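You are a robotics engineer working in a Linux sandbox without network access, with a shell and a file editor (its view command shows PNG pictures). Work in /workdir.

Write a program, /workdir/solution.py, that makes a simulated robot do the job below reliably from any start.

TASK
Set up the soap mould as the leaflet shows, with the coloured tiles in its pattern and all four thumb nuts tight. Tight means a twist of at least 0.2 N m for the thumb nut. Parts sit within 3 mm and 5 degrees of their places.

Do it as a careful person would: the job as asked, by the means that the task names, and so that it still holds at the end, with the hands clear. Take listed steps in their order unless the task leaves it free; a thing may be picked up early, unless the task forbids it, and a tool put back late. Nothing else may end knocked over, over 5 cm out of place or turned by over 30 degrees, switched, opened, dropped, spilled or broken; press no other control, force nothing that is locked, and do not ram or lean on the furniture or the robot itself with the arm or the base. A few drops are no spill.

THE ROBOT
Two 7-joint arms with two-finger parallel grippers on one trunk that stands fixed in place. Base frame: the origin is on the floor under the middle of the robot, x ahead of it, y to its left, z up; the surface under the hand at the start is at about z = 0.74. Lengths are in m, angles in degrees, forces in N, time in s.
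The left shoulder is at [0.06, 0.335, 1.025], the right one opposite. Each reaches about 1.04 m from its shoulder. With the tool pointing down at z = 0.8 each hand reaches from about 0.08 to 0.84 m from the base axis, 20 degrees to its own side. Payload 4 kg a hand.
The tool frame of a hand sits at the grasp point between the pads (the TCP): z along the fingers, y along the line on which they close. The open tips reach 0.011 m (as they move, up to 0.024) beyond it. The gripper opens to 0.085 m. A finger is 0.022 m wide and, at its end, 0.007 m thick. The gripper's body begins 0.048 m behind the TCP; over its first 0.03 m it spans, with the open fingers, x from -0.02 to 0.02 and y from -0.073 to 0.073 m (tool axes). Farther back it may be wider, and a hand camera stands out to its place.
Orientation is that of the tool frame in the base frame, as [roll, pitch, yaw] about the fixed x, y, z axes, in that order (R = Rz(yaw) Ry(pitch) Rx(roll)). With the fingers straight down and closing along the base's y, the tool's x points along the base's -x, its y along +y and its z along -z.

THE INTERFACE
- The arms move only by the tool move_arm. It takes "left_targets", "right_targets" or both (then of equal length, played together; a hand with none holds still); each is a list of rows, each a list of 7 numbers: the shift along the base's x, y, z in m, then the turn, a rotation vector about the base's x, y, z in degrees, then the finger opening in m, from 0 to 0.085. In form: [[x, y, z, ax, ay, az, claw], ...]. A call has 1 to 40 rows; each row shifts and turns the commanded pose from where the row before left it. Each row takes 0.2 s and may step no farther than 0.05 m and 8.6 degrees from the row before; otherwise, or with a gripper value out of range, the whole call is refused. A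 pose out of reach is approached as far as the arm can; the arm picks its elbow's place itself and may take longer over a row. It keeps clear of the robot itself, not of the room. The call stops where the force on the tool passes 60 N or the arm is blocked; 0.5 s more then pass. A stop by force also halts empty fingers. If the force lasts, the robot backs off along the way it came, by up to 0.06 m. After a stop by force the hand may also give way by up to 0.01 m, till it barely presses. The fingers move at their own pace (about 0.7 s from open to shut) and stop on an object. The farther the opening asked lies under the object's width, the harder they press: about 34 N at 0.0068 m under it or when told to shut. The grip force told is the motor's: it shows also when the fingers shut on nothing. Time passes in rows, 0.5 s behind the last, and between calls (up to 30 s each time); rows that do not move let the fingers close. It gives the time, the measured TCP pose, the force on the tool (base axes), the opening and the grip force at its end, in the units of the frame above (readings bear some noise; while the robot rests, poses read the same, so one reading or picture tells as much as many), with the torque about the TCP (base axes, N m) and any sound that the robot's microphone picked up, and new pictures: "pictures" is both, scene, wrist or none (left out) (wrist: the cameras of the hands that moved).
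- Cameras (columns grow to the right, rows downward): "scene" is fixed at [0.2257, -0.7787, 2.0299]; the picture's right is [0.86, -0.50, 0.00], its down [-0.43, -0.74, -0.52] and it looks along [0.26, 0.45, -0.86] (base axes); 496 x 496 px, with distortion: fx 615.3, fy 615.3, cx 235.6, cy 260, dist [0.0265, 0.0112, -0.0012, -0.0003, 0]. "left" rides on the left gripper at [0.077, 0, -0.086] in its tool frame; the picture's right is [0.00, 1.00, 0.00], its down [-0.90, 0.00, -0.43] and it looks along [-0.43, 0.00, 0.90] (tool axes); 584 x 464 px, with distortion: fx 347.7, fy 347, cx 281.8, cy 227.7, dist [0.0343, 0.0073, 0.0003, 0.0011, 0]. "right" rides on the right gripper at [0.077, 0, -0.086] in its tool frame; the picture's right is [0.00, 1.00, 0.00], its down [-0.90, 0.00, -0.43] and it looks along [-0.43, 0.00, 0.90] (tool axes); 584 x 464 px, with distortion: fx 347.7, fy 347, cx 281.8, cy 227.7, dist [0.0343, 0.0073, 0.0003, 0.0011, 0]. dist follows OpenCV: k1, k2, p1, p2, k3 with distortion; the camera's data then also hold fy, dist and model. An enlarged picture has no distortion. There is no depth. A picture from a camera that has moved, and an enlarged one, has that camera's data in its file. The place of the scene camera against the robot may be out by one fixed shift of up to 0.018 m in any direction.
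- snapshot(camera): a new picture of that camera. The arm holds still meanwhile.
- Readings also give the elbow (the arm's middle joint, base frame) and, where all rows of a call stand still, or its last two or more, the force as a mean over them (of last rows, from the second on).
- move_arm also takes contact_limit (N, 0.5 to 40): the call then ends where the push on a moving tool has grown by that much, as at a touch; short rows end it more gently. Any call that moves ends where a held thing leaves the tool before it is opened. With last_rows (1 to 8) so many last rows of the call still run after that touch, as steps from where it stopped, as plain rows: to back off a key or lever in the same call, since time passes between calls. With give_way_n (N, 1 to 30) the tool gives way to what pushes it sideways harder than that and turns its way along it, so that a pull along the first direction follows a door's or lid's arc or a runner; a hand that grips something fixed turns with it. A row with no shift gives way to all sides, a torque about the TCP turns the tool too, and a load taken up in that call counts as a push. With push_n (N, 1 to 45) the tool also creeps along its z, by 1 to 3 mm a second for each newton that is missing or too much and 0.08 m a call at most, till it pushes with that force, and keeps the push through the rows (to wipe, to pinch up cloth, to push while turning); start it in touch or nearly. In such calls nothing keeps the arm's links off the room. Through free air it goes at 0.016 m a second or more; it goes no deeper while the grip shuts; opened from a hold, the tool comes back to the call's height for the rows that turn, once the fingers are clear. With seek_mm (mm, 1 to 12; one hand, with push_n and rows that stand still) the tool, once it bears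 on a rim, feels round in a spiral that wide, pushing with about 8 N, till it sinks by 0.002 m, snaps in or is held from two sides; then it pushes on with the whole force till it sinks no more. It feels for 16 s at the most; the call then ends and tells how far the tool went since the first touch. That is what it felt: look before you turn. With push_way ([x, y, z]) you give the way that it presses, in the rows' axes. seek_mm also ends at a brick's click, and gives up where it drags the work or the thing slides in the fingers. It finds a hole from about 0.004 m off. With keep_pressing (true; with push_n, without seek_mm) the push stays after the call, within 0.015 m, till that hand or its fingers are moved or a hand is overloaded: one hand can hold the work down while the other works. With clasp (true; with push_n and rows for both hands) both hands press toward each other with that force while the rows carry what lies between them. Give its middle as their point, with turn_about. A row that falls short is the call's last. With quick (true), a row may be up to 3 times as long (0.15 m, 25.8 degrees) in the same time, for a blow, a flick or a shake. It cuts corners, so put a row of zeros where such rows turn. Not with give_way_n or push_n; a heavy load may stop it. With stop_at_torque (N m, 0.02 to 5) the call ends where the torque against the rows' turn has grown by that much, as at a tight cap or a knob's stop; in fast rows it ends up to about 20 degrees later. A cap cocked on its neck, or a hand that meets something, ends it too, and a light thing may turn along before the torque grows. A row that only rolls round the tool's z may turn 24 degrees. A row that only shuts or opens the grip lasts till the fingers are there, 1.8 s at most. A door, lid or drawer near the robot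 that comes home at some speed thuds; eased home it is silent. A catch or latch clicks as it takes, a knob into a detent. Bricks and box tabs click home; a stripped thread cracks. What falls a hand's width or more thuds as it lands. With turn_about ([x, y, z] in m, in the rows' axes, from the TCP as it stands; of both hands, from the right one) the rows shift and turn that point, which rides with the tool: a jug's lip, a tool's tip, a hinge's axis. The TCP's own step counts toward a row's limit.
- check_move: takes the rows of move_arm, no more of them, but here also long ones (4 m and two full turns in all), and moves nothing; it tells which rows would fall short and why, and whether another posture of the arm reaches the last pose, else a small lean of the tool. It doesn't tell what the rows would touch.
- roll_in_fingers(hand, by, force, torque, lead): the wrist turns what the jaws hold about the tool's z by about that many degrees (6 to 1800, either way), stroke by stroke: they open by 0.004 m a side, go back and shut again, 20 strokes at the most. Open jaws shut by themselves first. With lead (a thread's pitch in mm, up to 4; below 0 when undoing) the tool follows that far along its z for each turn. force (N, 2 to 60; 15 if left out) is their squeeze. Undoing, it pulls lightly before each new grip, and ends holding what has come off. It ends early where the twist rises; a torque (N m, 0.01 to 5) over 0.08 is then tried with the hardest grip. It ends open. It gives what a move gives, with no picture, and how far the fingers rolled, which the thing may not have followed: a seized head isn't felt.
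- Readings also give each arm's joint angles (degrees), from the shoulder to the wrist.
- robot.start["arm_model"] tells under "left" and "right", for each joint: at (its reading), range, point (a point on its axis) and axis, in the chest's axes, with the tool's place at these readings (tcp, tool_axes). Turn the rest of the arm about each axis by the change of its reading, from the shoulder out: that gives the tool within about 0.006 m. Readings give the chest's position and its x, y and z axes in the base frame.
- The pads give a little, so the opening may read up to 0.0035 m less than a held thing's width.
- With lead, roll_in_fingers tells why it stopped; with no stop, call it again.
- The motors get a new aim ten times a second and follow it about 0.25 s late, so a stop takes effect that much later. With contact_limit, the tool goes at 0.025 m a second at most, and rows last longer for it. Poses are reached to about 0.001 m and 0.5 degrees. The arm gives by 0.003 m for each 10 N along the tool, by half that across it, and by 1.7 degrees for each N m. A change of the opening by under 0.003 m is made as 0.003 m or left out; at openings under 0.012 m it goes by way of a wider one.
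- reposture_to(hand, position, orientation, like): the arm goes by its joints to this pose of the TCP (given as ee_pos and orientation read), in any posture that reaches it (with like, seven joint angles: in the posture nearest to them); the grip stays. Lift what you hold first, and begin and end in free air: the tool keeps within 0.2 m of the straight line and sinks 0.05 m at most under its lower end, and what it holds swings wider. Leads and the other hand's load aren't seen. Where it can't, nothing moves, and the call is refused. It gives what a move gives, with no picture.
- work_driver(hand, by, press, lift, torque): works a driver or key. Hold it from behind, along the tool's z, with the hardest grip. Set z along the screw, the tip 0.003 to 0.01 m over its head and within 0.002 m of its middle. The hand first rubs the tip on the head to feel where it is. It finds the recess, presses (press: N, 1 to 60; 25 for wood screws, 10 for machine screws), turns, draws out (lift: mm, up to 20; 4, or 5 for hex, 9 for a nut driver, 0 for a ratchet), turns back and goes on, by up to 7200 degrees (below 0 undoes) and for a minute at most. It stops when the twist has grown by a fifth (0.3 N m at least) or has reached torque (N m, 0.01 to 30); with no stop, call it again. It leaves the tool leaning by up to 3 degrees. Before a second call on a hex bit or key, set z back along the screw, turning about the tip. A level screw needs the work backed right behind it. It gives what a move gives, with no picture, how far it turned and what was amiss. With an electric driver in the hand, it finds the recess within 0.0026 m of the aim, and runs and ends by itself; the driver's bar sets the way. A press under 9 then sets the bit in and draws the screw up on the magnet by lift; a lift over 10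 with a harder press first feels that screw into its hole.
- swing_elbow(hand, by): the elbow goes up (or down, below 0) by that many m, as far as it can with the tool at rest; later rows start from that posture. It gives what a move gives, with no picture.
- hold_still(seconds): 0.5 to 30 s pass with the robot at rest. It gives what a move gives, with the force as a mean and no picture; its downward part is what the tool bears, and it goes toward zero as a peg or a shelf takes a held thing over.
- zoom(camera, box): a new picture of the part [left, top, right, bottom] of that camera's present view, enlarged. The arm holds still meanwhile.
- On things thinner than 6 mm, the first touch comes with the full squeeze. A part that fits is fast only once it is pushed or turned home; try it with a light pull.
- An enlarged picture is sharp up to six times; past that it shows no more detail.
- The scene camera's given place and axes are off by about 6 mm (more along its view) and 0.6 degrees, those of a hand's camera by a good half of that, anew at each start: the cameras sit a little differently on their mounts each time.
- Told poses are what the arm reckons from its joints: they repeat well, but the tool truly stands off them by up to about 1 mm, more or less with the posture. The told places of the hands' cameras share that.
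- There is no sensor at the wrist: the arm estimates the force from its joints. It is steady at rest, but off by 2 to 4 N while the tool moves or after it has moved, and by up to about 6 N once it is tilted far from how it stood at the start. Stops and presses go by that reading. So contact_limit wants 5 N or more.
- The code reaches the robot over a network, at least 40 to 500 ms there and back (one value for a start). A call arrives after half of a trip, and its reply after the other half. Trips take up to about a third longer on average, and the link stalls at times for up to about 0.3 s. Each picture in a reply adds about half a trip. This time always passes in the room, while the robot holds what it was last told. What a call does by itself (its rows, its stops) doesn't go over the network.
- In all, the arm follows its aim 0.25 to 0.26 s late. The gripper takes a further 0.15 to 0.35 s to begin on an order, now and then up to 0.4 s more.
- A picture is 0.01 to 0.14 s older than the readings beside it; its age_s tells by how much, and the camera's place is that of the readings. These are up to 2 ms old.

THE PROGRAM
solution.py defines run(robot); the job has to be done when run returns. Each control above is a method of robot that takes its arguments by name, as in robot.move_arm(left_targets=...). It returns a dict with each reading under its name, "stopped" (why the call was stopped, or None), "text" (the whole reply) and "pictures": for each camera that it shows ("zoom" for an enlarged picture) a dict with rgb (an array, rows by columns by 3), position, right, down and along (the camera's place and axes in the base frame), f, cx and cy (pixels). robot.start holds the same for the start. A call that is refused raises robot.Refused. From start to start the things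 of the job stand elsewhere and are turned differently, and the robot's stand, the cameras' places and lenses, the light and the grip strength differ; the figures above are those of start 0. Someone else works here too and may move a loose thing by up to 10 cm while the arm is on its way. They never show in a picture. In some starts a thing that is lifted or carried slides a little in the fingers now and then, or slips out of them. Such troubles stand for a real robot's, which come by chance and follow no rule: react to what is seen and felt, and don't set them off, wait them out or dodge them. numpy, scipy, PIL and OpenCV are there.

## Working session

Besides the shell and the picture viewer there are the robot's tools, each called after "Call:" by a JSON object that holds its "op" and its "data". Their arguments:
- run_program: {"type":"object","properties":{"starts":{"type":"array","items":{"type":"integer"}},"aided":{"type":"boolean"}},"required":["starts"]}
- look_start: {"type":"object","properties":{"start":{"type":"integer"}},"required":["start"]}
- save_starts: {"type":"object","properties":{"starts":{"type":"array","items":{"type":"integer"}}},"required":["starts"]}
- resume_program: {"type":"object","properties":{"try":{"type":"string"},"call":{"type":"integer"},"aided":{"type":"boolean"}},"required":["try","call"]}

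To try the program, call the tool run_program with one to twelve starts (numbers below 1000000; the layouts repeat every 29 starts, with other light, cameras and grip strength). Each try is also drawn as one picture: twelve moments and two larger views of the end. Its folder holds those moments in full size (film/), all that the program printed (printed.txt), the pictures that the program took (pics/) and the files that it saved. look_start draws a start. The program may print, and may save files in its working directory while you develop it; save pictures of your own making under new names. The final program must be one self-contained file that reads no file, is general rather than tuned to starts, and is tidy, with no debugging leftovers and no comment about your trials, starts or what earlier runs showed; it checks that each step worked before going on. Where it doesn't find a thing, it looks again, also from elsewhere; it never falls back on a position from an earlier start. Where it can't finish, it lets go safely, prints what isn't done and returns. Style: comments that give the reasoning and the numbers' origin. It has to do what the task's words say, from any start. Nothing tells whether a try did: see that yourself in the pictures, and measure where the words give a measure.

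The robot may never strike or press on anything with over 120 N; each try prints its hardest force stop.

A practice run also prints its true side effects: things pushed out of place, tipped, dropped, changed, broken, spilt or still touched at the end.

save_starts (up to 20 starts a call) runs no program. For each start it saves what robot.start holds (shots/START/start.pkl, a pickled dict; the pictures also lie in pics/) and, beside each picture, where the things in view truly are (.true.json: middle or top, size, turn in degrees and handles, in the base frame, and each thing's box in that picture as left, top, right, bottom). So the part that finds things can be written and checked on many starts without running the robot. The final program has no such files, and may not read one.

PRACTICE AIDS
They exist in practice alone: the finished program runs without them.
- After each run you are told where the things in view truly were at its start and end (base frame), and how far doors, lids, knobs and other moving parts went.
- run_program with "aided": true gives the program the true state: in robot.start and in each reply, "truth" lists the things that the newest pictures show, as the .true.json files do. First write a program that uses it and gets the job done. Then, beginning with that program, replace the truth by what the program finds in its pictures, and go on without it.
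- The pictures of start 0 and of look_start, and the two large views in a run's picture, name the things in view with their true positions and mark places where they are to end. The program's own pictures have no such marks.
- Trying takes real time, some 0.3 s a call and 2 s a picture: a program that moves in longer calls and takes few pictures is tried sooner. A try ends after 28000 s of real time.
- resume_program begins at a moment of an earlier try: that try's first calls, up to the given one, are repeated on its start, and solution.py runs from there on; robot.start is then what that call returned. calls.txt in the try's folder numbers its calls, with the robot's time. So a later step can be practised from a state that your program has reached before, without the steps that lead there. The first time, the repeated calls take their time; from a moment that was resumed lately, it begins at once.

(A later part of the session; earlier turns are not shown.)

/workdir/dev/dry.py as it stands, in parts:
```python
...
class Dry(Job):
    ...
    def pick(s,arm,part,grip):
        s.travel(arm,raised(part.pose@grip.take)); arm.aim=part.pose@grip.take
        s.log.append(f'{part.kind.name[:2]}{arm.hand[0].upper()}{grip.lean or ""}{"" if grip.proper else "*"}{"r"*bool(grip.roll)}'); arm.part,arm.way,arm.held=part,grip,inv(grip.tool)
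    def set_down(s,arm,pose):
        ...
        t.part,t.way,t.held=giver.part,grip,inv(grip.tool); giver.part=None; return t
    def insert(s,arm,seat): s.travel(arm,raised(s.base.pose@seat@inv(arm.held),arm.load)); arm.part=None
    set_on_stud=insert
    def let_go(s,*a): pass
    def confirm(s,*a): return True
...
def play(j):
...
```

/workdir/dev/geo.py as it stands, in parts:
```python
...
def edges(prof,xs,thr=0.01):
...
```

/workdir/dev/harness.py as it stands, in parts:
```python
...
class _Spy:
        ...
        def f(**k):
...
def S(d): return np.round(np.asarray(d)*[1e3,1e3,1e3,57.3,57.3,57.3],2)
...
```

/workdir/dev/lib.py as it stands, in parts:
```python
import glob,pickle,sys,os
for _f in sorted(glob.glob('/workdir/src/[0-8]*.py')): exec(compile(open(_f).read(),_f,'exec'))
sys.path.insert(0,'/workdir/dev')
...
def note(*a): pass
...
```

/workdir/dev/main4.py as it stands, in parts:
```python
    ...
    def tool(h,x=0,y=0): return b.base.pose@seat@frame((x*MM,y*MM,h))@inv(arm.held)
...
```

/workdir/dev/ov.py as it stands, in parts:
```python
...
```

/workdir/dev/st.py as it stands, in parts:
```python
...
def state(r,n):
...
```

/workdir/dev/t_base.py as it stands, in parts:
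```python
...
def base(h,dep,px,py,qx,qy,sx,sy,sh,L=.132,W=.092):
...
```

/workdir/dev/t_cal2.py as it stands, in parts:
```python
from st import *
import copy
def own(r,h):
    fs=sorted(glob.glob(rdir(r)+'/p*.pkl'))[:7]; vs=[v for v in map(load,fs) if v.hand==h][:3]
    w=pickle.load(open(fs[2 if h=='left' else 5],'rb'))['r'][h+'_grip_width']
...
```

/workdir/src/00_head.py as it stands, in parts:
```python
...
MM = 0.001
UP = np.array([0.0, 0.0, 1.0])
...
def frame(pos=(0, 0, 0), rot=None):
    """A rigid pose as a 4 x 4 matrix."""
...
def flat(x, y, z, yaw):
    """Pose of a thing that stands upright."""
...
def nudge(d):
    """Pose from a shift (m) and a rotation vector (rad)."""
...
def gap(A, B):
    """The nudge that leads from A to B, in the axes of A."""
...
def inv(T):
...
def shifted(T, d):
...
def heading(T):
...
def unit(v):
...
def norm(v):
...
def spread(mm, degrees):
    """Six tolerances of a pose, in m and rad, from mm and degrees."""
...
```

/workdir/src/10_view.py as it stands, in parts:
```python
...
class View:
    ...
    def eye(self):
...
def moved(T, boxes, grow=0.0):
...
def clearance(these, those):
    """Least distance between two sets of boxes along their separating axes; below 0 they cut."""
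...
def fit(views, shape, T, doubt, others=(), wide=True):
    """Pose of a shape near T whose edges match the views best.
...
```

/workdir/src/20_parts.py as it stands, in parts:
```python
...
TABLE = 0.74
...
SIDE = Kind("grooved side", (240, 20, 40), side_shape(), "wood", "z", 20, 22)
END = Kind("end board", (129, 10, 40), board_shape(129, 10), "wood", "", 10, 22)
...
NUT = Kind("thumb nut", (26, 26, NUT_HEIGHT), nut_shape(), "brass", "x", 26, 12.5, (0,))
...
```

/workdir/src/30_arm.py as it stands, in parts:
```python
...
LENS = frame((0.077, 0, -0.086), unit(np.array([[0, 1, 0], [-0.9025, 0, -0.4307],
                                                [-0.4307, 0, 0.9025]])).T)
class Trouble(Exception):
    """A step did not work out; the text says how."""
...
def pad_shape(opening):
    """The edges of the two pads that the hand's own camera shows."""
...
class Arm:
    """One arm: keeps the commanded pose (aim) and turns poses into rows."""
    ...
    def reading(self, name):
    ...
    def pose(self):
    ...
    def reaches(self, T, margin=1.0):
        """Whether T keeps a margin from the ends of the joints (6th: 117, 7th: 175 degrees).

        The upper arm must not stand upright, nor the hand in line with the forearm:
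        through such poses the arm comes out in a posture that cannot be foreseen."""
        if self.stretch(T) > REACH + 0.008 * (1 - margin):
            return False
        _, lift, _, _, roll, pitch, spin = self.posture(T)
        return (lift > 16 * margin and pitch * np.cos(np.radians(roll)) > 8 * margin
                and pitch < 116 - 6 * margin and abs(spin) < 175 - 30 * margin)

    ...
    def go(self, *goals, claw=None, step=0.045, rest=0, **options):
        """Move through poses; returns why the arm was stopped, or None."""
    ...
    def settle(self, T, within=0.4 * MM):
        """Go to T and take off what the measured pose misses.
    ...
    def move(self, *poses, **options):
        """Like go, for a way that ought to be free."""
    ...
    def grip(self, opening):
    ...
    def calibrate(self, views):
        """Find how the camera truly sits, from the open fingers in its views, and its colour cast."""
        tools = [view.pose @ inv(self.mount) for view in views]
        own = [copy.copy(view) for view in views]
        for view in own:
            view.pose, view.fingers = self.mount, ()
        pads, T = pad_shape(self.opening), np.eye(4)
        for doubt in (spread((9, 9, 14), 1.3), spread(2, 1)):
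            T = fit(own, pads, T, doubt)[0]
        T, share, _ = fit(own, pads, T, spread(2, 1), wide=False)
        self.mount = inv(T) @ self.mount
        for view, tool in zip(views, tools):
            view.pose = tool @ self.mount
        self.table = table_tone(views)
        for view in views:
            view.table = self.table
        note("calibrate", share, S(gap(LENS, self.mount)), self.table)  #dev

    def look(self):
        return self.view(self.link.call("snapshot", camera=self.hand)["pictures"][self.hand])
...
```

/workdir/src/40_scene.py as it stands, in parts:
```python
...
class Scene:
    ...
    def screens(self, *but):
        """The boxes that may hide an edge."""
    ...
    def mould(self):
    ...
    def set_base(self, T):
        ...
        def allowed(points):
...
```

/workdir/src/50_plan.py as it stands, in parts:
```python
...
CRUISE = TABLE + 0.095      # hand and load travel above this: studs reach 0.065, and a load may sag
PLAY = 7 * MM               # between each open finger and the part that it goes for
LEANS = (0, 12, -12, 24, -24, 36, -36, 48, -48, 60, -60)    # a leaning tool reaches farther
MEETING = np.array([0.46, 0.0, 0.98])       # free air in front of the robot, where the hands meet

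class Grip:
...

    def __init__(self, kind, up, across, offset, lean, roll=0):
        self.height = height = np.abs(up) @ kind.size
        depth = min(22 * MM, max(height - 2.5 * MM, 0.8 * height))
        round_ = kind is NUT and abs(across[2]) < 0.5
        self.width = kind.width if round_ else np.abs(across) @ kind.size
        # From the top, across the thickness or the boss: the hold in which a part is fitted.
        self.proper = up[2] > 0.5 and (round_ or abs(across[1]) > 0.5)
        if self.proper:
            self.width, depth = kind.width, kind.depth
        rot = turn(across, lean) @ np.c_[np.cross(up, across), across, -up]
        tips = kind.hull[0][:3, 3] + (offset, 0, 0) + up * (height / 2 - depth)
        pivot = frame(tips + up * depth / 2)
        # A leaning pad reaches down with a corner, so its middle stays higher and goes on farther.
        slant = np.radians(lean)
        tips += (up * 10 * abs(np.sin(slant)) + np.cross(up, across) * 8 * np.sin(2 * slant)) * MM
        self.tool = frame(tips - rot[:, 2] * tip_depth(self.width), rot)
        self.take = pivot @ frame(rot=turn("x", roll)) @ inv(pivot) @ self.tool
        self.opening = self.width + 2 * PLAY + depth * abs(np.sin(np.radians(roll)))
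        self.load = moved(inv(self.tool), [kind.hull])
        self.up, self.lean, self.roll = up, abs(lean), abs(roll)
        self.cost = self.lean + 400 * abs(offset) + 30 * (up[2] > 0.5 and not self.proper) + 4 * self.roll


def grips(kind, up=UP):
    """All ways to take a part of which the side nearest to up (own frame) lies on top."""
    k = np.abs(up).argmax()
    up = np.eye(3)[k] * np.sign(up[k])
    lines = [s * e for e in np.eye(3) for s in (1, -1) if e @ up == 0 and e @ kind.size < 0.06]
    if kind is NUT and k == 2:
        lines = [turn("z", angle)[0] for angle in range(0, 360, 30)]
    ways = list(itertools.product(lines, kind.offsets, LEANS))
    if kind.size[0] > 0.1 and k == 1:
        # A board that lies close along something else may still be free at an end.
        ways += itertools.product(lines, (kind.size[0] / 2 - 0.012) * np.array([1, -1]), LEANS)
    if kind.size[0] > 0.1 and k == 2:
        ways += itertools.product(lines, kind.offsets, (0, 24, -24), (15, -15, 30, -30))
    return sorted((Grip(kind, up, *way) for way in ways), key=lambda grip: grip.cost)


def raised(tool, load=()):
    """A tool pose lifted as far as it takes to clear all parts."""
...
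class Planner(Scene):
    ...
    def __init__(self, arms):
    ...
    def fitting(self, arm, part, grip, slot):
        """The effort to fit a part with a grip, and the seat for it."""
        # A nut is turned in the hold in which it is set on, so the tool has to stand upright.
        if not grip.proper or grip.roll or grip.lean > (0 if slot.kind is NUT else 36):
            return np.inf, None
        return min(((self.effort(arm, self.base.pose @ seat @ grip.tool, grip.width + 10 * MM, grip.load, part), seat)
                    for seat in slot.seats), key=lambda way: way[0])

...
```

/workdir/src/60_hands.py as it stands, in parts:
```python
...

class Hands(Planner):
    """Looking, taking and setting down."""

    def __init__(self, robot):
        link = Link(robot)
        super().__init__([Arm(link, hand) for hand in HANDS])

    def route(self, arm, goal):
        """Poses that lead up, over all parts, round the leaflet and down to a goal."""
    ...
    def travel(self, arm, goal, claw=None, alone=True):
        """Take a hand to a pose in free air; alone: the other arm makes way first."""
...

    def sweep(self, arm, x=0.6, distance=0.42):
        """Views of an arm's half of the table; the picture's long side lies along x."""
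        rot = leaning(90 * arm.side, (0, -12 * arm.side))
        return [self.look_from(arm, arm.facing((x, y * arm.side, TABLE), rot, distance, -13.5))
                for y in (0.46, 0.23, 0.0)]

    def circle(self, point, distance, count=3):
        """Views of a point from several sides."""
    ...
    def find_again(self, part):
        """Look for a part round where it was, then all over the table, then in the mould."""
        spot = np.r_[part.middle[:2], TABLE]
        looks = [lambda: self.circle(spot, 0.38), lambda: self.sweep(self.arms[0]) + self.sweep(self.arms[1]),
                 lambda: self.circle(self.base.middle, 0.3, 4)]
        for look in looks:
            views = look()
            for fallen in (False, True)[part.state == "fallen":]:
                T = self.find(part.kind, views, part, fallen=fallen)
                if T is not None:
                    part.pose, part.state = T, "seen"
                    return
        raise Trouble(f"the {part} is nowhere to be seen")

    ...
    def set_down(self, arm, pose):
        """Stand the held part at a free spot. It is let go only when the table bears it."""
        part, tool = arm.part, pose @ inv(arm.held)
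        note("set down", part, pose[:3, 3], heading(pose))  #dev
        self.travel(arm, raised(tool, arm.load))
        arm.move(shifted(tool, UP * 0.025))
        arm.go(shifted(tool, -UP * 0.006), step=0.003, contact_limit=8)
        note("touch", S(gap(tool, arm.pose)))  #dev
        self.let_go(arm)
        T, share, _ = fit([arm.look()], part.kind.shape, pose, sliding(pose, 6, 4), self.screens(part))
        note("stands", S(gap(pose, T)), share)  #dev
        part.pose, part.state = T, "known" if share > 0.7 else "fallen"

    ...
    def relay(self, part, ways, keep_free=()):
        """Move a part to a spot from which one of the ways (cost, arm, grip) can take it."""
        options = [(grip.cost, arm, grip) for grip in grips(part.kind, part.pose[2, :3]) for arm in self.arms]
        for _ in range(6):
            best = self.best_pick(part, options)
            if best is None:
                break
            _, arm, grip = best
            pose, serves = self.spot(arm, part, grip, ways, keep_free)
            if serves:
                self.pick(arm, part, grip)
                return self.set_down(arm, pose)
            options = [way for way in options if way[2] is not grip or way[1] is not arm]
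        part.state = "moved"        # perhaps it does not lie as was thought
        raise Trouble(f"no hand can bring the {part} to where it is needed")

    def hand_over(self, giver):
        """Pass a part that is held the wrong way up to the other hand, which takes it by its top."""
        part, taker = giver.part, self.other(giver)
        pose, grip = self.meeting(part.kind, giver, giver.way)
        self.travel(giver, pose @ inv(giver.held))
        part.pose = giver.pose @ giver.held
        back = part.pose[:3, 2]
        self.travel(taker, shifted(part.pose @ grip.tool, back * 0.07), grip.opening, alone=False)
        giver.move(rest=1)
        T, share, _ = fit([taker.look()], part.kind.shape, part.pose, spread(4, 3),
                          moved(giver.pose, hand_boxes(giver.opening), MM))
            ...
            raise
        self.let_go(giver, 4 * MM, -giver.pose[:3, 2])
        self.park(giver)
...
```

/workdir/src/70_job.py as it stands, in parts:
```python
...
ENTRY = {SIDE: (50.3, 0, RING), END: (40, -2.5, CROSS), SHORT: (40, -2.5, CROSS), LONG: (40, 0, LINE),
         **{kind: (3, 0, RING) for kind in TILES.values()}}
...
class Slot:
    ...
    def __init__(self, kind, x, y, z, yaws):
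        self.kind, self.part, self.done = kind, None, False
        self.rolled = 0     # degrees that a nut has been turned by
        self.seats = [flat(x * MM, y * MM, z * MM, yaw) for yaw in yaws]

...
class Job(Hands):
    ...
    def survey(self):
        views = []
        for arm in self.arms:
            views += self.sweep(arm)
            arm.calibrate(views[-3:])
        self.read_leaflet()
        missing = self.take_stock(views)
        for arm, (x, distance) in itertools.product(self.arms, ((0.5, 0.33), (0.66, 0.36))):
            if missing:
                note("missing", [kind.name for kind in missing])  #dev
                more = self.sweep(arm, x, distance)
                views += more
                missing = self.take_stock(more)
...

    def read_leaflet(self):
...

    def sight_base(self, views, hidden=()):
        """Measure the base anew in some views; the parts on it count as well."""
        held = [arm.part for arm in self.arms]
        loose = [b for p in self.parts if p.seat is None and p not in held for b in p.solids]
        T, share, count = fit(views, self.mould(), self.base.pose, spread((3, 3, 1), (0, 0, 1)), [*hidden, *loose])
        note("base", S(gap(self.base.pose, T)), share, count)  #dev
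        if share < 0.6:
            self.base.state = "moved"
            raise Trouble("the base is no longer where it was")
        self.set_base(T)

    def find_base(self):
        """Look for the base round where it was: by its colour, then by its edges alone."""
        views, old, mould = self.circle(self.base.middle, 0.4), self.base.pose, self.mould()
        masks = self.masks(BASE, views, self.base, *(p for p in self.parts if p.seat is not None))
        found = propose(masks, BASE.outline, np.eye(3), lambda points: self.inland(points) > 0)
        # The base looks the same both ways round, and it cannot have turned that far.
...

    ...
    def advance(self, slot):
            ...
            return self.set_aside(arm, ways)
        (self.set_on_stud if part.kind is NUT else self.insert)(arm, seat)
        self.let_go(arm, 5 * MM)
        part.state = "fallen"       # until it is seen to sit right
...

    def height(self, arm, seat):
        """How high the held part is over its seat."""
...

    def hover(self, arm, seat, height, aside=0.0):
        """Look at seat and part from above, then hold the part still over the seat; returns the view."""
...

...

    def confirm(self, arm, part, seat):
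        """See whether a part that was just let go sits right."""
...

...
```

View /workdir/dev/v/a.png

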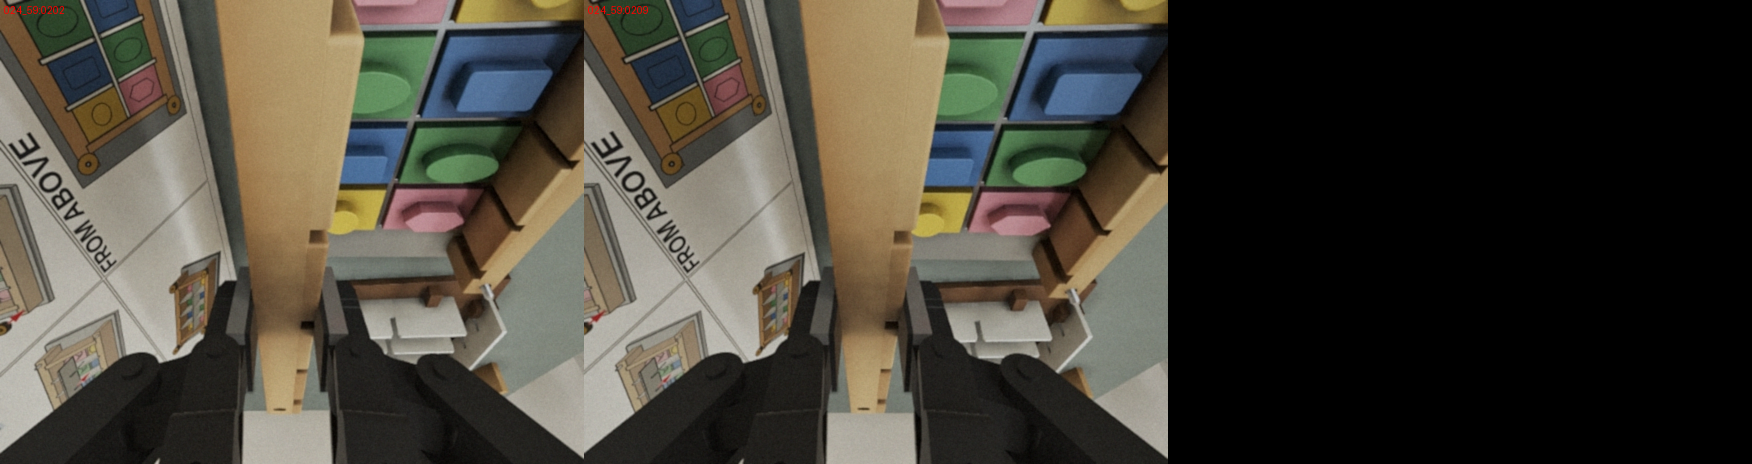

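```bash
cd /workdir; python - <<'E'
import re
p='src/30_arm.py'; s=open(p).read()
old=s[s.index("        pads, T = pad_shape(self.opening), np.eye(4)"):s.index("        self.mount = inv(T) @ self.mount")]
new='''        pads, fits = pad_shape(self.opening), []
        # The camera may be off by 10 mm across its view and by 20 mm along it. From far off
        # the fit takes one edge of a pad for the next, and then matches under half of them.
        for start in sorted(itertools.product((0, -7, 7), (0, -7, 7), (0, -9, 9, -18, 18)),
                            key=lambda start: norm(np.multiply(start, (3, 3, 1)))):
            T = frame(LENS[:3, :3] @ start * MM)
            for doubt, wide in ((spread((9, 9, 14), 1.3), True), (spread(2, 1), True), (spread(2, 1), False)):
                T, share, _ = fit(own, pads, T, doubt, wide=wide)
            fits.append((share, T))
            if len(fits) > 2 and max(share for share, _ in fits) > 0.92:
                break
        share, T = max(fits, key=lambda f: f[0])
        if share < 0.75:
            raise Trouble(f"the {self.hand} camera does not show its fingers")
'''
s=s.replace(old,new); open(p,'w').write(s)
E
cd dev; cat > t_cal3.py <<'E'
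from t_cal2 import *
import time
rng=np.random.default_rng(1)
class A: pass
for r in sys.argv[1:]:
  for h in ('left','right'):
    out=[]
    for k in range(3):
        vs,w=own(r,h); a=A(); a.hand=h; a.opening=w
        if k==0: a.mount=LENS
        else: a.mount=M@nudge(np.r_[rng.normal(0,1,3)*(5,5,9)*MM,np.radians(rng.normal(0,.45,3))])
        e=S(gap(M,a.mount))[:3].round() if k else ''
        for v in vs: v.pose=v.tool@a.mount
        sh=[]; lib.note=lambda *x: sh.append(x[1]); t=time.time()
        try: Arm.calibrate(a,vs)
        except Trouble: sh=[0]
        if k==0: M=a.mount; out.append(f'{S(gap(LENS,M))[:3].round(1)} {sh[0]:.2f} {time.time()-t:.0f}s')
        else: out.append(f'{e}->{S(gap(M,a.mount))[:3].round(1)} {sh[0]:.2f} {time.time()-t:.0f}s')
    print(r,h[0],*out,sep=' | ',flush=True)
E
python t_cal3.py 024_77 024_64 024_75 024_57 024_59 024_68
```

```text
024_77 | l | [-0.6 -0.1  4. ] 0.99 1s | [2. 4. 3.]->[ 0. -0. -0.] 0.99 0s | [-3.  3.  3.]->[-0. -0.  0.] 0.99 0s
024_77 | r | [ 0.6 -2.1 13.6] 1.00 0s | [-4. -1. -4.]->[-0.  0. -0.] 1.00 0s | [-4. -1.  0.]->[0. 0. 0.] 1.00 0s
024_64 | l | [-2.6 -0.2 -8.1] 0.99 0s | [-14.  -9.  -2.]->[-0.   0.1 -0. ] 0.99 1s | [11. -6. -3.]->[ 0. -0.  0.] 0.99 1s
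024_64 | r | [-2.6  1.   1. ] 1.00 0s | [-3. -8.  2.]->[ 0. -0. -0.] 1.00 0s | [-0. -5. -1.]->[ 0.  0. -0.] 1.00 0s
024_75 | l | [-3.3 -2.  -1.1] 0.97 1s | [3. 4. 3.]->[ 0.  0. -0.] 0.97 0s | [ 4. -5.  8.]->[ 0. -0.  0.] 0.97 0s
024_75 | r | [-4.4  3.6  2.6] 0.99 1s | [ 0.  1. -9.]->[-0. -0.  0.] 0.99 1s | [  1.   4. -15.]->[ 0. -0. -0.] 0.99 0s
024_57 | l | [-2.2  2.8  0.6] 0.98 0s | [-4.  4.  2.]->[-0. -0. -0.] 0.98 1s | [-1. -2.  7.]->[-0. -0.  0.] 0.98 0s
024_57 | r | [-1.  -0.6 -5.9] 0.99 0s | [ 4.  3. -6.]->[ 0.  0. -0.] 0.99 0s | [ 4.  1. -1.]->[-0.  0.  0.] 0.99 0s
024_59 | l | [-0.7 -3.5 -5. ] 0.97 0s | [ -1.   0. -13.]->[ 0.  0. -0.] 0.97 0s | [-1.  3. 11.]->[ 0.  0. -0.] 0.97 0s
024_59 | r | [-1.4  0.4  1.3] 1.00 0s | [ 9. -1. -6.]->[-0. -0.  0.] 1.00 0s | [ 0.  0. -6.]->[-0.  0.  0.] 1.00 0s
024_68 | l | [ 3.4 -0.  -7.3] 0.98 0s | [  8.  -8. -22.]->[-0. -0.  0.] 0.98 1s | [-6.  3. -8.]->[ 0. -0.  0.] 0.98 0s
024_68 | r | [0.3 2.7 2.6] 1.00 0s | [-2.  1. -2.]->[-0. -0.  0.] 1.00 0s | [  0.  -6. -10.]->[ 0. -0.  0.] 1.00 0s
```

```bash
cd /workdir; python - <<'E'
def sub(p,old,new):
    s=open(p).read(); assert s.count(old)==1,(p,old,s.count(old)); open(p,'w').write(s.replace(old,new))
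def span(p,a,b,new):
    s=open(p).read(); i=s.index(a); j=s.index(b,i); open(p,'w').write(s[:i]+new+s[j:])
A,J,P,H='src/30_arm.py','src/70_job.py','src/50_plan.py','src/60_hands.py'
sub(A,'''        """Find how the camera truly sits, from the open fingers in its views, and its colour cast."""''',
'''        """Find how the camera truly sits, from the open fingers in its views, and its colour cast.

        Returns whether the fingers were made out."""''')
sub(A,'''            raise Trouble(f"the {self.hand} camera does not show its fingers")
''','''            return False
''')
sub(A,'''        note("calibrate", share, S(gap(LENS, self.mount)), self.table)  #dev
''','''        note("calibrate", share, S(gap(LENS, self.mount)), self.table)  #dev
        return True
''')
sub(H,"def sweep(self, arm, x=0.6, distance=0.42):","def sweep(self, arm, x, distance):")
sub(H,'''        looks = [lambda: self.circle(spot, 0.38), lambda: self.sweep(self.arms[0]) + self.sweep(self.arms[1]),
                 lambda: self.circle(self.base.middle, 0.3, 4)]''','''        looks = [lambda: self.circle(spot, 0.38),
                 lambda: [view for arm in self.arms for view in self.sweep(arm, *SWEEPS[0])],
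                 lambda: self.circle(self.base.middle, 0.3, 4)]''')
sub(H,'''class Hands(Planner):''','''SWEEPS = ((0.6, 0.42), (0.5, 0.33), (0.66, 0.36))     # how far ahead the cameras aim, and from how far


class Hands(Planner):''')
span(J,"        for arm in self.arms:\n            views += self.sweep(arm)","        self.read_leaflet()",'''        for arm in self.arms:
            for sweep in SWEEPS:
                if arm.calibrate(more := self.sweep(arm, *sweep)):
                    views += more
                    break
            else:
                raise Trouble(f"the {arm.hand} camera shows nothing clearly")
''')
sub(J,"for arm, (x, distance) in itertools.product(self.arms, ((0.5, 0.33), (0.66, 0.36))):","for arm, sweep in itertools.product(self.arms, SWEEPS[1:]):")
sub(J,"more = self.sweep(arm, x, distance)\n","more = self.sweep(arm, *sweep)\n")
span(J,"    def sight_base(","    def find_base(",'''    def sight_base(self, views, hidden=()):
        """Measure the base anew in some views; the parts on it count as well.

        A camera misjudges distance by up to 3 mm. The base is kept on the table, and the
        pose that is returned, with that error, serves for judging the same views."""
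        held = [arm.part for arm in self.arms]
        loose = [b for p in self.parts if p.seat is None and p not in held for b in p.solids]
        T, share, count = fit(views, self.mould(), self.base.pose, spread((3, 3, 2), (0, 0, 1)), [*hidden, *loose])
        note("base", S(gap(self.base.pose, T)), share, count)  #dev
        if share < 0.6:
            self.base.state = "moved"
            raise Trouble("the base is no longer where it was")
        self.set_base(flat(*T[:2, 3], TABLE, heading(T)))
        return T

''')
span(J,"    def hover(","    def confirm(",'''    def gauge(self, arm, view, doubt):
        """The held part's pose in the tool frame, as a view shows it."""
        T = arm.pose @ arm.held
        seen, share, _ = fit([view], arm.part.kind.shape, T, doubt)
        note("in hand", S(gap(T, seen)), share)  #dev
        return inv(arm.pose) @ seen if share > 0.6 else arm.held

    def hover(self, arm, seat, height, aside=0.0):
        """Look at seat and part from above, then hold the part still over the seat."""
        self.travel(arm, raised(self.base.pose @ seat @ inv(arm.held), arm.load))
        view = arm.look()
        if arm.part.kind.tile:
            # A round boss may squeeze along the pads, and any part may have slid down in them.
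            arm.held = self.gauge(arm, view, spread((6, 0.5, 9), (0, 5, 3)))
        elif arm.part.kind is NUT:
            # The camera cannot tell the one from the other, but the first is good for 2 mm only.
            slid = self.gauge(arm, view, spread((0, 0, 12), 0))
            arm.held = slid if gap(arm.held, slid)[2] < -2.6 * MM else self.gauge(arm, view, spread((4, 4, 0), 0))
        self.sight_base([view], moved(arm.pose, arm.load, 2 * MM))
        arm.aim = arm.pose
        arm.settle(self.base.pose @ seat @ frame((0, aside * MM, height)) @ inv(arm.held))

    def lower(self, arm, seat, height, step, limit):
        """Go down till the held part is at a height over its seat; returns whether it met something."""
        return bool(arm.go(shifted(arm.aim, UP * (height - self.height(arm, seat))), step=step, contact_limit=limit))

    def insert(self, arm, seat, width):
        """Bring the held tile or board down into its seat, feeling for it; it stays in the fingers.

        width: a factor on the sideways moves."""
        kind = arm.part.kind
        entry, aside, pattern = ENTRY[kind]
        entry *= MM
        # A part that has slid hangs lower than reckoned, by up to 16 mm.
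        self.hover(arm, seat, entry + 0.018, aside)
        over = arm.aim
        touched = self.lower(arm, seat, entry - 0.0035, 0.0015, 7)
        slid = max(0.0, self.height(arm, seat) - entry)
        note("land", touched, (self.height(arm, seat) - entry) * 1e3, arm.reading("contact_force"))  #dev
        # The arm gives 0.3 mm for each N: 2.5 mm too deep keep it pressing with about 8 N.
        middle = frame((*over[:2, 3], arm.aim[2, 3] - 0.0025 * touched), over[:3, :3])
        axes = (self.base.pose @ seat)[:3, :3]
        arm.go(middle, *(shifted(middle, axes @ (width * x, width * y - aside, -1.5 * (k + 1) / len(pattern)) * MM)
                         for k, (x, y) in enumerate(pattern)), step=0.0011)
        note("swept", (self.height(arm, seat) - entry) * 1e3, (arm.pose[2, 3] - arm.aim[2, 3]) * 1e3, arm.reading("contact_force"))  #dev
        if kind.tile:
            return
        touched = self.lower(arm, seat, 0.004, 0.004, 10) or self.lower(arm, seat, -0.004, 0.0015, 10)
        note("bottom", touched, self.height(arm, seat) * 1e3, arm.reading("contact_force"))  #dev
        # A board that is held up at one end tips in the fingers, and stops 15 mm high or more.
        if self.height(arm, seat) - slid > 0.009:
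            raise Trouble(f"the {kind.name} does not go in")
        if kind in (SIDE, END):
            # The play is taken out outward, which leaves the most room for what comes between.
            outward = self.base.pose[:3, :3] @ unit(seat[:3, 3] * (1, 1, 0))
            arm.go(shifted(arm.aim, outward * 0.0018 + UP * 0.003 * (not touched)), step=0.001)

    def set_on_stud(self, arm, seat):
        """Bring the held nut down to the start of the thread; it stays in the fingers."""
        def is_on():
            # The nut meets the stud's tip 10 mm over its seat, and the thread at 6 mm.
            # It may have slid down between the pads, or been driven up by the push.
            arm.held = self.gauge(arm, arm.look(), spread((0, 0, 12), 0))
            note("nut at", self.height(arm, seat) * 1e3, S(gap(self.base.pose @ seat @ inv(arm.held), arm.pose)))  #dev
            return self.height(arm, seat) < 7.8 * MM

        self.hover(arm, seat, 0.024)
        self.lower(arm, seat, 0.003, 0.0015, 7)
        if not is_on():
            arm.go(rest=1, push_n=8, seek_mm=4)
            if not is_on():
                raise Trouble("the nut does not go on")

    def sits(self, views, part, seat):
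        """Whether some views show a part in its seat, well within the 3 mm and 5 degrees allowed."""
        place = self.sight_base(views, moved(self.base.pose @ seat, [part.kind.hull], 3 * MM)) @ seat
        doubt = spread(2, 2 * (part.kind is not NUT))
        T, share, count = fit(views, part.kind.shape, place, doubt, self.screens(part), wide=False)
        note("seated", part, S(gap(place, T)), share, count)  #dev
        # Even a board with one end up on the rim matches with three quarters of its edges.
        return share > (0.75 if part.kind.tile else 0.85) and (np.abs(gap(place, T)) < spread(2.3, 3)).all()

''')
sub(J,'''        (self.set_on_stud if part.kind is NUT else self.insert)(arm, seat)
''','''        slot.tries += 1
        if part.kind is NUT:
            self.set_on_stud(arm, seat)
        else:
            self.insert(arm, seat, 1.0 if slot.tries % 2 else 1.6)
''')
sub(J,'''        self.rolled = 0     # degrees that a nut has been turned by
''','''        self.tries = 0      # how often a part was brought to it
        self.rolled = 0     # degrees that a nut has been turned by
''')
# grips
sub(P,'''PLAY = 7 * MM               # between each open finger and the part that it goes for
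''','''PLAY = 7 * MM               # between each open finger and the part that it goes for
TIGHT = 3.5 * MM            # the same where parts stand close together
''')
sub(P,"def __init__(self, kind, up, across, offset, lean, roll=0):","def __init__(self, kind, up, across, offset, lean, roll=0, play=PLAY):")
sub(P,"self.opening = self.width + 2 * PLAY + depth","self.opening = self.width + 2 * play + depth")
sub(P,'''        self.up, self.lean, self.roll = up, abs(lean), abs(roll)
        self.cost = self.lean + 400 * abs(offset) + 30 * (up[2] > 0.5 and not self.proper) + 4 * self.roll
''','''        self.up, self.offset, self.lean, self.roll = up, abs(offset), abs(lean), abs(roll)
        self.cost = (self.lean + 400 * self.offset + 4 * self.roll + 20 * (play < PLAY)
                     + 30 * (up[2] > 0.5 and not self.proper))
''')
span(P,"    if kind.size[0] > 0.1 and k == 1:",'    return sorted((Grip','''    if kind.size[0] > 0.1:
        # A board that stands or lies close along something else may still be free toward an end.
        outer = np.linspace(0.046, kind.size[0] / 2 - 0.012, 1 + int(kind.size[0] / 0.1))
        ways += itertools.product(lines, [*outer, *-outer], LEANS)
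        ways += itertools.product(lines, [*kind.offsets, *outer, *-outer], LEANS[:5], [0], [TIGHT])
        if k == 2:
            ways += itertools.product(lines, kind.offsets, (0, 24, -24), (15, -15, 30, -30))
    else:
        ways += itertools.product(lines, kind.offsets, LEANS[:5], [0], [TIGHT])
''')
sub(P,"if not grip.proper or grip.roll or grip.lean > (0 if slot.kind is NUT else 36):","if not grip.proper or grip.roll or grip.offset > 0.03 or grip.lean > (0 if slot.kind is NUT else 36):")
E
grep -n "arm.way\|way\.\|grips(" src/*.py | cut -c1-140
```

```text
src/30_arm.py:204:            # A turn counts by what it does to the end of a board, 0.1 m away.
src/40_scene.py:90:        """Each view with where it shows the kind's colour; 0 where a known thing is in the way."""
src/50_plan.py:42:def grips(kind, up=UP):
src/50_plan.py:104:    def fitting_grips(self, part, slot):
src/50_plan.py:107:                for grip in grips(part.kind) for arm in self.arms]
src/50_plan.py:123:        for second in grips(kind):
src/50_plan.py:137:    def passing_grips(self, part):
src/50_plan.py:139:        return [(grip.cost, arm, grip) for grip in grips(part.kind, part.pose[2, :3]) for arm in self.arms
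src/60_hands.py:22:            # A hand that swings from one lean to another may dip on the way.
src/60_hands.py:130:        arm.part, arm.way, arm.held = part, grip, inv(grip.tool @ frame(miss[:3] * (1, 0, 1)))
src/60_hands.py:135:        arm.grip(arm.way.width + 2 * play)
src/60_hands.py:153:        pose, _ = self.spot(arm, arm.part, arm.way, ways)
src/60_hands.py:160:        options = [(grip.cost, arm, grip) for grip in grips(part.kind, part.pose[2, :3]) for arm in self.arms]
src/70_job.py:155:        ways = self.fitting_grips(loose[0], slot)
src/70_job.py:165:            passing = self.passing_grips(part)
src/70_job.py:175:        effort, seat = self.fitting(arm, part, arm.way, slot)
src/70_job.py:314:        ways = self.fitting_grips(nut, slot)
```

```bash
cd /workdir; cat > dev/ed.py <<'E'
def sub(p,old,new):
    s=open(p).read(); assert s.count(old)==1,(p,old,s.count(old)); open(p,'w').write(s.replace(old,new))
def span(p,a,b,new):
    s=open(p).read(); i=s.index(a); j=s.index(b,i); open(p,'w').write(s[:i]+new+s[j:])
A,J,P,H,SC,PA,V,F,HD=['/workdir/src/'+f+'.py' for f in '30_arm 70_job 50_plan 60_hands 40_scene 20_parts 10_view 15_find 00_head'.split()]
E
cd dev; python - <<'E'
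from ed import *
sub(HD,"import copy\n","import copy\nimport functools\n")
sub(P,'''    k = np.abs(up).argmax()
    up = np.eye(3)[k] * np.sign(up[k])
''','''    k = np.abs(up).argmax()
    return grips_from(kind, k, np.sign(up[k]))


@functools.lru_cache(None)
def grips_from(kind, k, sign):
    up = np.eye(3)[k] * sign
''')
span(H,"    def let_go(","        arm.aim = arm.pose\n        arm.move(raised(shifted(arm.aim, back",'''    def let_go(self, arm, opening, back=UP):
        part, arm.part = arm.part, None
        part.pose = arm.pose @ arm.held
        arm.grip(opening)
''')
sub(H,"        self.let_go(arm)\n","        self.let_go(arm, arm.way.opening)\n")
sub(H,"self.let_go(giver, 4 * MM, -giver.pose[:3, 2])","self.let_go(giver, giver.way.width + 8 * MM, -giver.pose[:3, 2])")
sub(J,"self.let_go(arm, 5 * MM)","self.let_go(arm, arm.way.width + 10 * MM)")
sub(J,"                    self.let_go(arm)\n","                    self.let_go(arm, arm.way.opening)\n")
sub(H,'''        part.state = "moved"        # perhaps it does not lie as was thought
''','''        # A neighbour may stand too close for the fingers; then that one has to make way.
        around = moved(part.pose, [part.kind.hull], 0.03)
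        for other in self.parts if not keep_free else ():
            if other is not part and other.seat is None and clearance(other.bulk, around) < 0:
                with contextlib.suppress(Trouble):
                    return self.relay(other, (), around)
        part.state = "moved"        # perhaps it does not lie as was thought
''')
E
cat > t_56.py <<'E'
from dry import *
from st import state
j0=state('024_56',197); j=Dry(Rb); 
for k in ('parts','base','rack','card','ground','slots'): setattr(j,k,getattr(j0,k))
j.log=[]; j.rows=0
for a in j.arms: a.aim=a.home
j.slots=[s for s in j.slots if not s.done]
for s in j.slots: s.tries=0
play(j); print(*j.log)
E
sed -i 's/def insert(s,arm,seat):/def insert(s,arm,seat,w=0):/; s/{grip.lean or ""}/{grip.lean or ""}{"t"*(grip.opening-grip.width<.01)}{"o"*(grip.offset>.03)}/' dry.py; time python t_56.py; time python dry.py $(seq 29 52) | sed 's/\(yeR\|blR\|grR\|piR\) //g' | cut -c1-220
```

```text
Traceback (most recent call last):
  File "/workdir/dev/t_56.py", line 9, in <module>
    play(j); print(*j.log)
    ~~~~^^^
  File "/workdir/dev/dry.py", line 52, in play
    j.advance(slot)
    ~~~~~~~~~^^^^^^
  File "/workdir/src/70_job.py", line 172, in advance
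    self.pick(arm, part, grip)
    ~~~~~~~~~^^^^^^^^^^^^^^^^^
  File "/workdir/dev/dry.py", line 16, in pick
    s.log.append(f'{part.kind.name[:2]}{arm.hand[0].upper()}{grip.lean or ""}{"t"*(grip.opening-grip.width<.01)}{"o"*(grip.offset>.03)}{"" if grip.proper else "*"}{"r"*bool(grip.roll)}'); arm.part,arm.way,arm.held=part,grip,inv(grip.tool)
                                                                              ~~~^^~~~~~~~~~~~~~~~~~~~~~~~~~~~~
TypeError: can't multiply sequence by non-int of type 'numpy.bool'

real	0m0.800s
user	0m0.971s
sys	0m0.024s
Traceback (most recent call last):
  File "/workdir/dev/dry.py", line 58, in <module>
    j=make(n); t=time.time(); play(j); print(n,f'{time.time()-t:.0f}s',j.rows,*j.log,flush=True)
                              ~~~~^^^
  File "/workdir/dev/dry.py", line 52, in play
    j.advance(slot)
    ~~~~~~~~~^^^^^^
  File "/workdir/src/70_job.py", line 172, in advance
    self.pick(arm, part, grip)
    ~~~~~~~~~^^^^^^^^^^^^^^^^^
  File "/workdir/dev/dry.py", line 16, in pick
    s.log.append(f'{part.kind.name[:2]}{arm.hand[0].upper()}{grip.lean or ""}{"t"*(grip.opening-grip.width<.01)}{"o"*(grip.offset>.03)}{"" if grip.proper else "*"}{"r"*bool(grip.roll)}'); arm.part,arm.way,arm.held=part,grip,inv(grip.tool)
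                                                                              ~~~^^~~~~~~~~~~~~~~~~~~~~~~~~~~~~
TypeError: can't multiply sequence by non-int of type 'numpy.bool'

real	0m0.580s
user	0m0.738s
sys	0m0.048s
```

```bash
cd /workdir/dev; sed -i 's/"t"\*(grip.opening/"t"*bool(grip.opening/; s/"o"\*(grip/"o"*bool(grip/' dry.py; python t_56.py; time python dry.py $(seq 29 52) | sed 's/\(yeR\|blR\|grR\|piR\) //g' | cut -c1-220
```

```text
grRt enR enL shL shL shL loL thR thR thR thR12>(0.42,-0.12) thR
29 6s 822 grR48>(0.54,-0.18) blR24 grL grL enL12 enL12 shL shL shL loL SLIDE0,-12 thR thR thR thR24>(0.48,-0.28) thR
30 4s 862 grL12 grR24*>(0.48,-0.12) blR12 yeR12 grL grR24 enL24 enL shL24 shL12 shL12 loL12 SLIDE-6,2 thR thR thR>(0.46,-0.12) thL thR
31 5s 734 yeR12 grL grR12 enL12 enL shL shL shL loL thR thR thR>(0.48,-0.12) thL thR
32 6s 815 grR12 grL grL enL enR24 shL shL shL loL thR thR thR thR>(0.48,-0.16) thL
33 5s 750 piL blR24*>(0.48,-0.12) yeR12 grL grL enL12 enL shL shL shL loL SLIDE-2,-2 thR thR thL thR
34 7s 923 piL grL grL enL enL shL shL shL loL thR>(0.48,-0.12) thL thR thR12>(0.48,-0.12) thL thR12>(0.48,-0.12) thR
35 5s 890 yeR12 blL grL piR24 piR24 grR24 blR>(0.54,-0.10) blL12 yeR>(0.54,-0.10) yeL12 grL SLIDE-10,-6 grL12 enL12 enLr>(0.50,0.12) enL shL shL shL loL thR thR thR>(0.52,-0.18) thL thR
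36 6s 697 grR24 yeR12*>(0.38,-0.12) grL grL enL enL shL shL shL loL thR thR thR thR12>(0.38,-0.12) thR
37 6s 883 piL grL grL grL enL enL shL shL shL loL thR thL thR thR>(0.48,-0.12) thL
38 5s 956 grR24 piL24 grR24 blR24 yeR>(0.48,-0.12) yeL36 grL enL enL36 shL shL12 shL24 loL12 SLIDE-10,0 thR thR thR thL
39 6s 864 yeL blL grL piL yeR12 grL grL enL enL shL shL shL loL thR thR thR>(0.48,-0.12) thL thR12>(0.48,-0.12) thL
40 5s 668 piR12 grR12 yeL grL grL enL12 enL12 shL shL shL loL thR thR thL thR12>(0.44,-0.12) thR
41 5s 727 grL piL grL grL grL enL enL shL shL shL loL thR thL thL thR
42 4s 892 grR12 piL piR12 grR24*>(0.52,-0.12) grR12 blR12 yeR36*>(0.52,-0.12) yeL12 grL grL>(0.52,0.22) grR36 enL24 enL24 shL12 shL12 shL12 loL12 SLIDE-6,2 thR thR thL thR
43 5s 722 grL grR12 enR enL shL shL shL loL thR thR thR thR
44 8s 896 piR12 grL grL enL enL*~>(0.44,-0.12) enR shL shL shL loL thL thR thR thR12>(0.48,-0.12) thR
45 7s 1078 yeR36>(0.48,-0.02) yeL24 blL grL piR12>(0.48,-0.18) piL12 grL36 blL12 yeR12 grL grL SLIDE-8,2 enL enL12o*~ shL shL shL loL thL thR12>(0.48,-0.12) thL thR24>(0.48,-0.12) thL thR
46 9s 968 grL piL12 blR12 yeR24 grL grL enL enL12*>(0.44,0.12) enL*~>(0.48,-0.16) enL shL shL shL12 loL thR thR thR>(0.48,-0.16) thL thR
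47 5s 781 piR24 piR36>(0.46,-0.08) grL enL24 enL shR12 shL12 shL loL thR thR thR thR
48 4s 883 piR12 piR36*>(0.52,-0.18) grL36 enL>(0.48,0.12) enR enL shR24 shL24 shL12 loL12 SLIDE-4,2 thR thR thL thR24>(0.48,-0.12) thR
49 8s 833 grL24 blR12 grL grL enL24 enL*~>(0.48,-0.10) enR shL shL shL loL SLIDE2,-12 thR thR thR thR24>(0.46,-0.14) thR
50 4s 702 grL grR12 enL12 enL shL12 shL shL loL thR thR thL thR
51 5s 760 grL grR12 enL12 enL shL12 shL shL loL thR thR thR12>(0.48,-0.12) thL thR
52 5s 768 grR12 grL grL enL enL shL shL shL loL thR thR thR>(0.42,-0.12) thL thR
real	2m14.365s
user	2m14.523s
sys	0m0.024s
```

```bash
cd /workdir; grep -l "slipped out\|left the" runs/0{19,20,21,24}*/calls.log | while read f; do echo $f; awk '/^[0-9]/{n=$1} /===== pick/{p=$0; pn=n} /left the tool|slipped out|TROUBLE/{print "  ",pn,p,"|",n,$0}' $f | sed -e "s/'//g; s/ T\[[^]]*\]//; s/ F\[[^]]*\]//; s/ {.*_mean.*//"| cut -c1-250 | head -8; done
```

```text
runs/019_start45/calls.log
     | 188 188 t=341.0 move_arm {left_targets: 17} -> [0.5403, 0.4337, 0.8669] [-179.6, 0.0, 64.0] w0.0 g20.4 q7=-57.3 stopped in row 6 (left hand): the held thing left the tool; the commanded pose is now the measured one {stopped in row 6 (left hand
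     | 188    # TROUBLE the left arm was stopped on its way: stopped in row 6 (left hand): the held thing left the tool; the commanded pose is now the measured one
runs/020_start35/calls.log
   129    # ===== pick blue tile right 36 True 0.02 | 150    # TROUBLE the blue tile does not sit right
   447    # ===== pick thumb nut right 0 True 0.026 | 503 503 t=1122.2 move_arm {right_targets: 12, stop_at_torque: 0.25} -> [0.5738, -0.0978, 0.828] [-179.6, -0.2, -90.6] w0.0 g20.3 q7=-80.7 stopped in row 12 (right hand): the held thing left the to
   447    # ===== pick thumb nut right 0 True 0.026 | 503    # stroke 10 159.8 1698.0 stopped in row 12 (right hand): the held thing left the tool; the commanded pose is now the measured one [0.0, -0.0, 0.0] 0.0 [0.52, -0.24, -0.12]
   447    # ===== pick thumb nut right 0 True 0.026 | 508 508 t=1138.8 move_arm {right_targets: 12, stop_at_torque: 0.25} -> [0.5738, -0.0978, 0.8282] [-179.8, 0.3, -93.4] w0.0 g21.2 q7=-83.4 stopped in row 12 (right hand): the held thing left the to
   447    # ===== pick thumb nut right 0 True 0.026 | 508    # stroke 11 165.1 1863.1 stopped in row 12 (right hand): the held thing left the tool; the commanded pose is now the measured one [0.0, -0.0, 0.0] 0.0 [0.63, -0.11, -0.14]
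   447    # ===== pick thumb nut right 0 True 0.026 | 517 517 t=1165.9 move_arm {right_targets: 12, stop_at_torque: 0.25} -> [0.5739, -0.0976, 0.8278] [-179.8, -0.2, -48.6] w0.0 g20.9 q7=-53.3 stopped in row 10 (right hand): the held thing left the t
   447    # ===== pick thumb nut right 0 True 0.026 | 517    # stroke 13 131.7 2154.9 stopped in row 10 (right hand): the held thing left the tool; the commanded pose is now the measured one [0.0, -0.0, 0.0] 0.0 [0.69, -0.36, -0.03]
   447    # ===== pick thumb nut right 0 True 0.026 | 527    # TROUBLE no hand can bring the thumb nut to where it is needed
runs/020_start49/calls.log
   147    # ===== pick yellow tile right 0 True 0.024 | 153    # TROUBLE the right arm was stopped: stopped in row 1 (right hand): the force on the tool passed its limit at 60 N (the readings are from after the stop); the commanded pose is now the me
   215    # ===== pick end board left 24 True 0.01 | 222    # TROUBLE the left arm did not get to its goal
   370    # ===== pick thumb nut right 0 True 0.026 | 394    # TROUBLE the thumb nut does not go in
   566    # ===== pick thumb nut right 0 True 0.026 | 594 594 t=1228.1 move_arm {right_targets: 11, stop_at_torque: 0.25} -> [0.4643, -0.0317, 0.8289] [-179.8, 0.4, 11.0] w0.0 g29.0 q7=-9.1 stopped in row 7 (right hand): the held thing left the tool;
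   566    # ===== pick thumb nut right 0 True 0.026 | 594    # stroke 3 78.6 489.9 stopped in row 7 (right hand): the held thing left the tool; the commanded pose is now the measured one [0.0, 0.0, 0.0] 0.0 [-0.53, 0.21, 0.04]
   566    # ===== pick thumb nut right 0 True 0.026 | 599 599 t=1238.1 move_arm {right_targets: 12, stop_at_torque: 0.25} -> [0.4641, -0.0365, 0.8288] [179.9, 0.1, 106.9] w0.0 g29.4 q7=54.0 stopped in row 4 (right hand): the held thing left the tool;
   566    # ===== pick thumb nut right 0 True 0.026 | 599    # stroke 4 33.7 523.6 stopped in row 4 (right hand): the held thing left the tool; the commanded pose is now the measured one [0.0, -0.0, 0.0] 0.0 [0.1, -0.16, 0.07]
runs/021_start53/calls.log
   296    # ===== pick short divider left 0 True 0.004 | 320    # TROUBLE the short divider does not go in
   342    # ===== pick short divider right 0 False 0.04 | 348 348 t=671.7 move_arm
   342    # ===== pick short divider right 0 False 0.04 | 349    # TROUBLE the short divider is not between the fingers
   378    # ===== pick short divider right 0 False 0.04 | 384 384 t=750.5 move_arm
   378    # ===== pick short divider right 0 False 0.04 | 385    # TROUBLE the short divider is not between the fingers
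   541    # ===== pick thumb nut right 0 True 0.026 | 544    # TROUBLE the thumb nut is no longer where it was
   583    # ===== pick thumb nut right 0 True 0.026 | 586    # TROUBLE the thumb nut is no longer where it was
   594    # ===== pick thumb nut right 0 True 0.026 | 596    # TROUBLE the thumb nut is no longer where it was
runs/021_start55/calls.log
   71    # ===== pick pink tile right 0 True 0.02 | 78 78 t=167.1 move_arm {right_targets: 13} -> [0.4278, -0.2391, 0.7962] [-179.9, 0.2, 33.2] w0.0 g18.9 q7=29.0 stopped in row 1 (right hand): the held thing left the tool; the commanded pose is now 
   71    # ===== pick pink tile right 0 True 0.02 | 78    # TROUBLE the pink tile slipped out of the right hand
   86    # ===== pick pink tile right 0 True 0.02 | 92    # TROUBLE the pink tile is not between the fingers
   362    # ===== pick thumb nut right 0 True 0.026 | 382    # TROUBLE the thumb nut does not go in
   389    # ===== pick thumb nut right 0 True 0.026 | 411    # TROUBLE the thumb nut does not go in
runs/021_start73/calls.log
   198    # ===== pick end board left 0 True 0.01 | 205 205 t=428.7 move_arm {left_targets: 15} -> [0.5023, 0.3208, 0.8118] [-179.9, -0.2, -81.9] w0.0 g30.7 q7=80.6 stopped in row 1 (left hand): the held thing left the tool; the commanded pose is now
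   198    # ===== pick end board left 0 True 0.01 | 205    # TROUBLE the end board slipped out of the left hand
   376    # ===== pick thumb nut left 0 True 0.026 | 378    # TROUBLE the thumb nut is no longer where it was
   418    # ===== pick thumb nut right 0 True 0.026 | 426 426 t=1100.0 move_arm {right_targets: 19} -> [0.5403, -0.3248, 0.8892] [179.6, 0.3, -8.1] w0.0 g31.8 q7=-9.7 stopped in row 9 (right hand): the held thing left the tool; the commanded pose is 
   418    # ===== pick thumb nut right 0 True 0.026 | 426    # TROUBLE the thumb nut slipped out of the right hand
   434    # ===== pick thumb nut right 0 True 0.026 | 441 441 t=1132.9 move_arm {right_targets: 15} -> [0.5134, -0.3608, 0.8895] [179.9, -0.2, -2.8] w0.0 g29.3 q7=5.7 stopped in row 4 (right hand): the held thing left the tool; the commanded pose is 
   434    # ===== pick thumb nut right 0 True 0.026 | 441    # TROUBLE the thumb nut slipped out of the right hand
   523    # ===== pick thumb nut right 24 False 0.026 | 550    # TROUBLE the base is no longer where it was
runs/024_start67/calls.log
   134    # ===== pick yellow tile right 0 True 0.024 | 142 142 t=282.5 move_arm {right_targets: 19} -> [0.5551, -0.2081, 0.8928] [-179.7, 0.0, -87.5] w0.0 g32.4 q7=-87.0 stopped in row 13 (right hand): the held thing left the tool; the commanded pos
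   134    # ===== pick yellow tile right 0 True 0.024 | 142    # TROUBLE the yellow tile slipped out of the right hand
   149    # ===== pick yellow tile left 36 True 0.024 | 156    # TROUBLE the yellow tile is not between the fingers
   234    # ===== pick end board left 0 True 0.01 | 240 240 t=484.4 move_arm {left_targets: 3} -> [0.5997, 0.1024, 0.8037] [179.8, -0.1, 0.6] w0.0 g30.8 q7=-30.0 stopped in row 3 (left hand): the held thing left the tool; the commanded pose is now th
   234    # ===== pick end board left 0 True 0.01 | 240    # TROUBLE the end board slipped out of the left hand
   234    # ===== pick end board left 0 True 0.01 | 241 241 t=485.4 move_arm {left_targets: 2} -> [0.5992, 0.1024, 0.8457] [179.8, 0.0, 0.7] w0.0 g31.1 q7=-29.5 stopped in row 2 (left hand): the held thing left the tool; the commanded pose is now the
   234    # ===== pick end board left 0 True 0.01 | 241    # TROUBLE the left arm was stopped: stopped in row 2 (left hand): the held thing left the tool; the commanded pose is now the measured one
runs/024_start74/calls.log
   181    # ===== pick grooved side left 0 True 0.02 | 190 190 t=382.6 move_arm {left_targets: 18} -> [0.5746, 0.3757, 0.902] [179.9, 0.0, 71.7] w0.0 g26.4 q7=-55.4 stopped in row 6 (left hand): the held thing left the tool; the commanded pose is now
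   181    # ===== pick grooved side left 0 True 0.02 | 190    # TROUBLE the grooved side slipped out of the left hand
   228    # ===== pick grooved side left 0 False 0.04 | 236 236 t=476.6 move_arm {left_targets: 23} -> [0.5833, 0.3644, 0.8913] [166.4, 0.5, 80.3] w0.0292 g0.1 q7=-55.2 stopped in row 4 (left hand): the held thing left the tool; the commanded pose is
   228    # ===== pick grooved side left 0 False 0.04 | 236    # TROUBLE the grooved side slipped out of the left hand
   517    # ===== pick thumb nut right 12 True 0.026 | 525 525 t=1255.3 move_arm {right_targets: 16} -> [0.4847, -0.1201, 0.8881] [-179.7, -12.3, -29.6] w0.0 g26.4 q7=-62.5 stopped in row 13 (right hand): the held thing left the tool; the commanded p
   517    # ===== pick thumb nut right 12 True 0.026 | 525    # TROUBLE the thumb nut slipped out of the right hand
```

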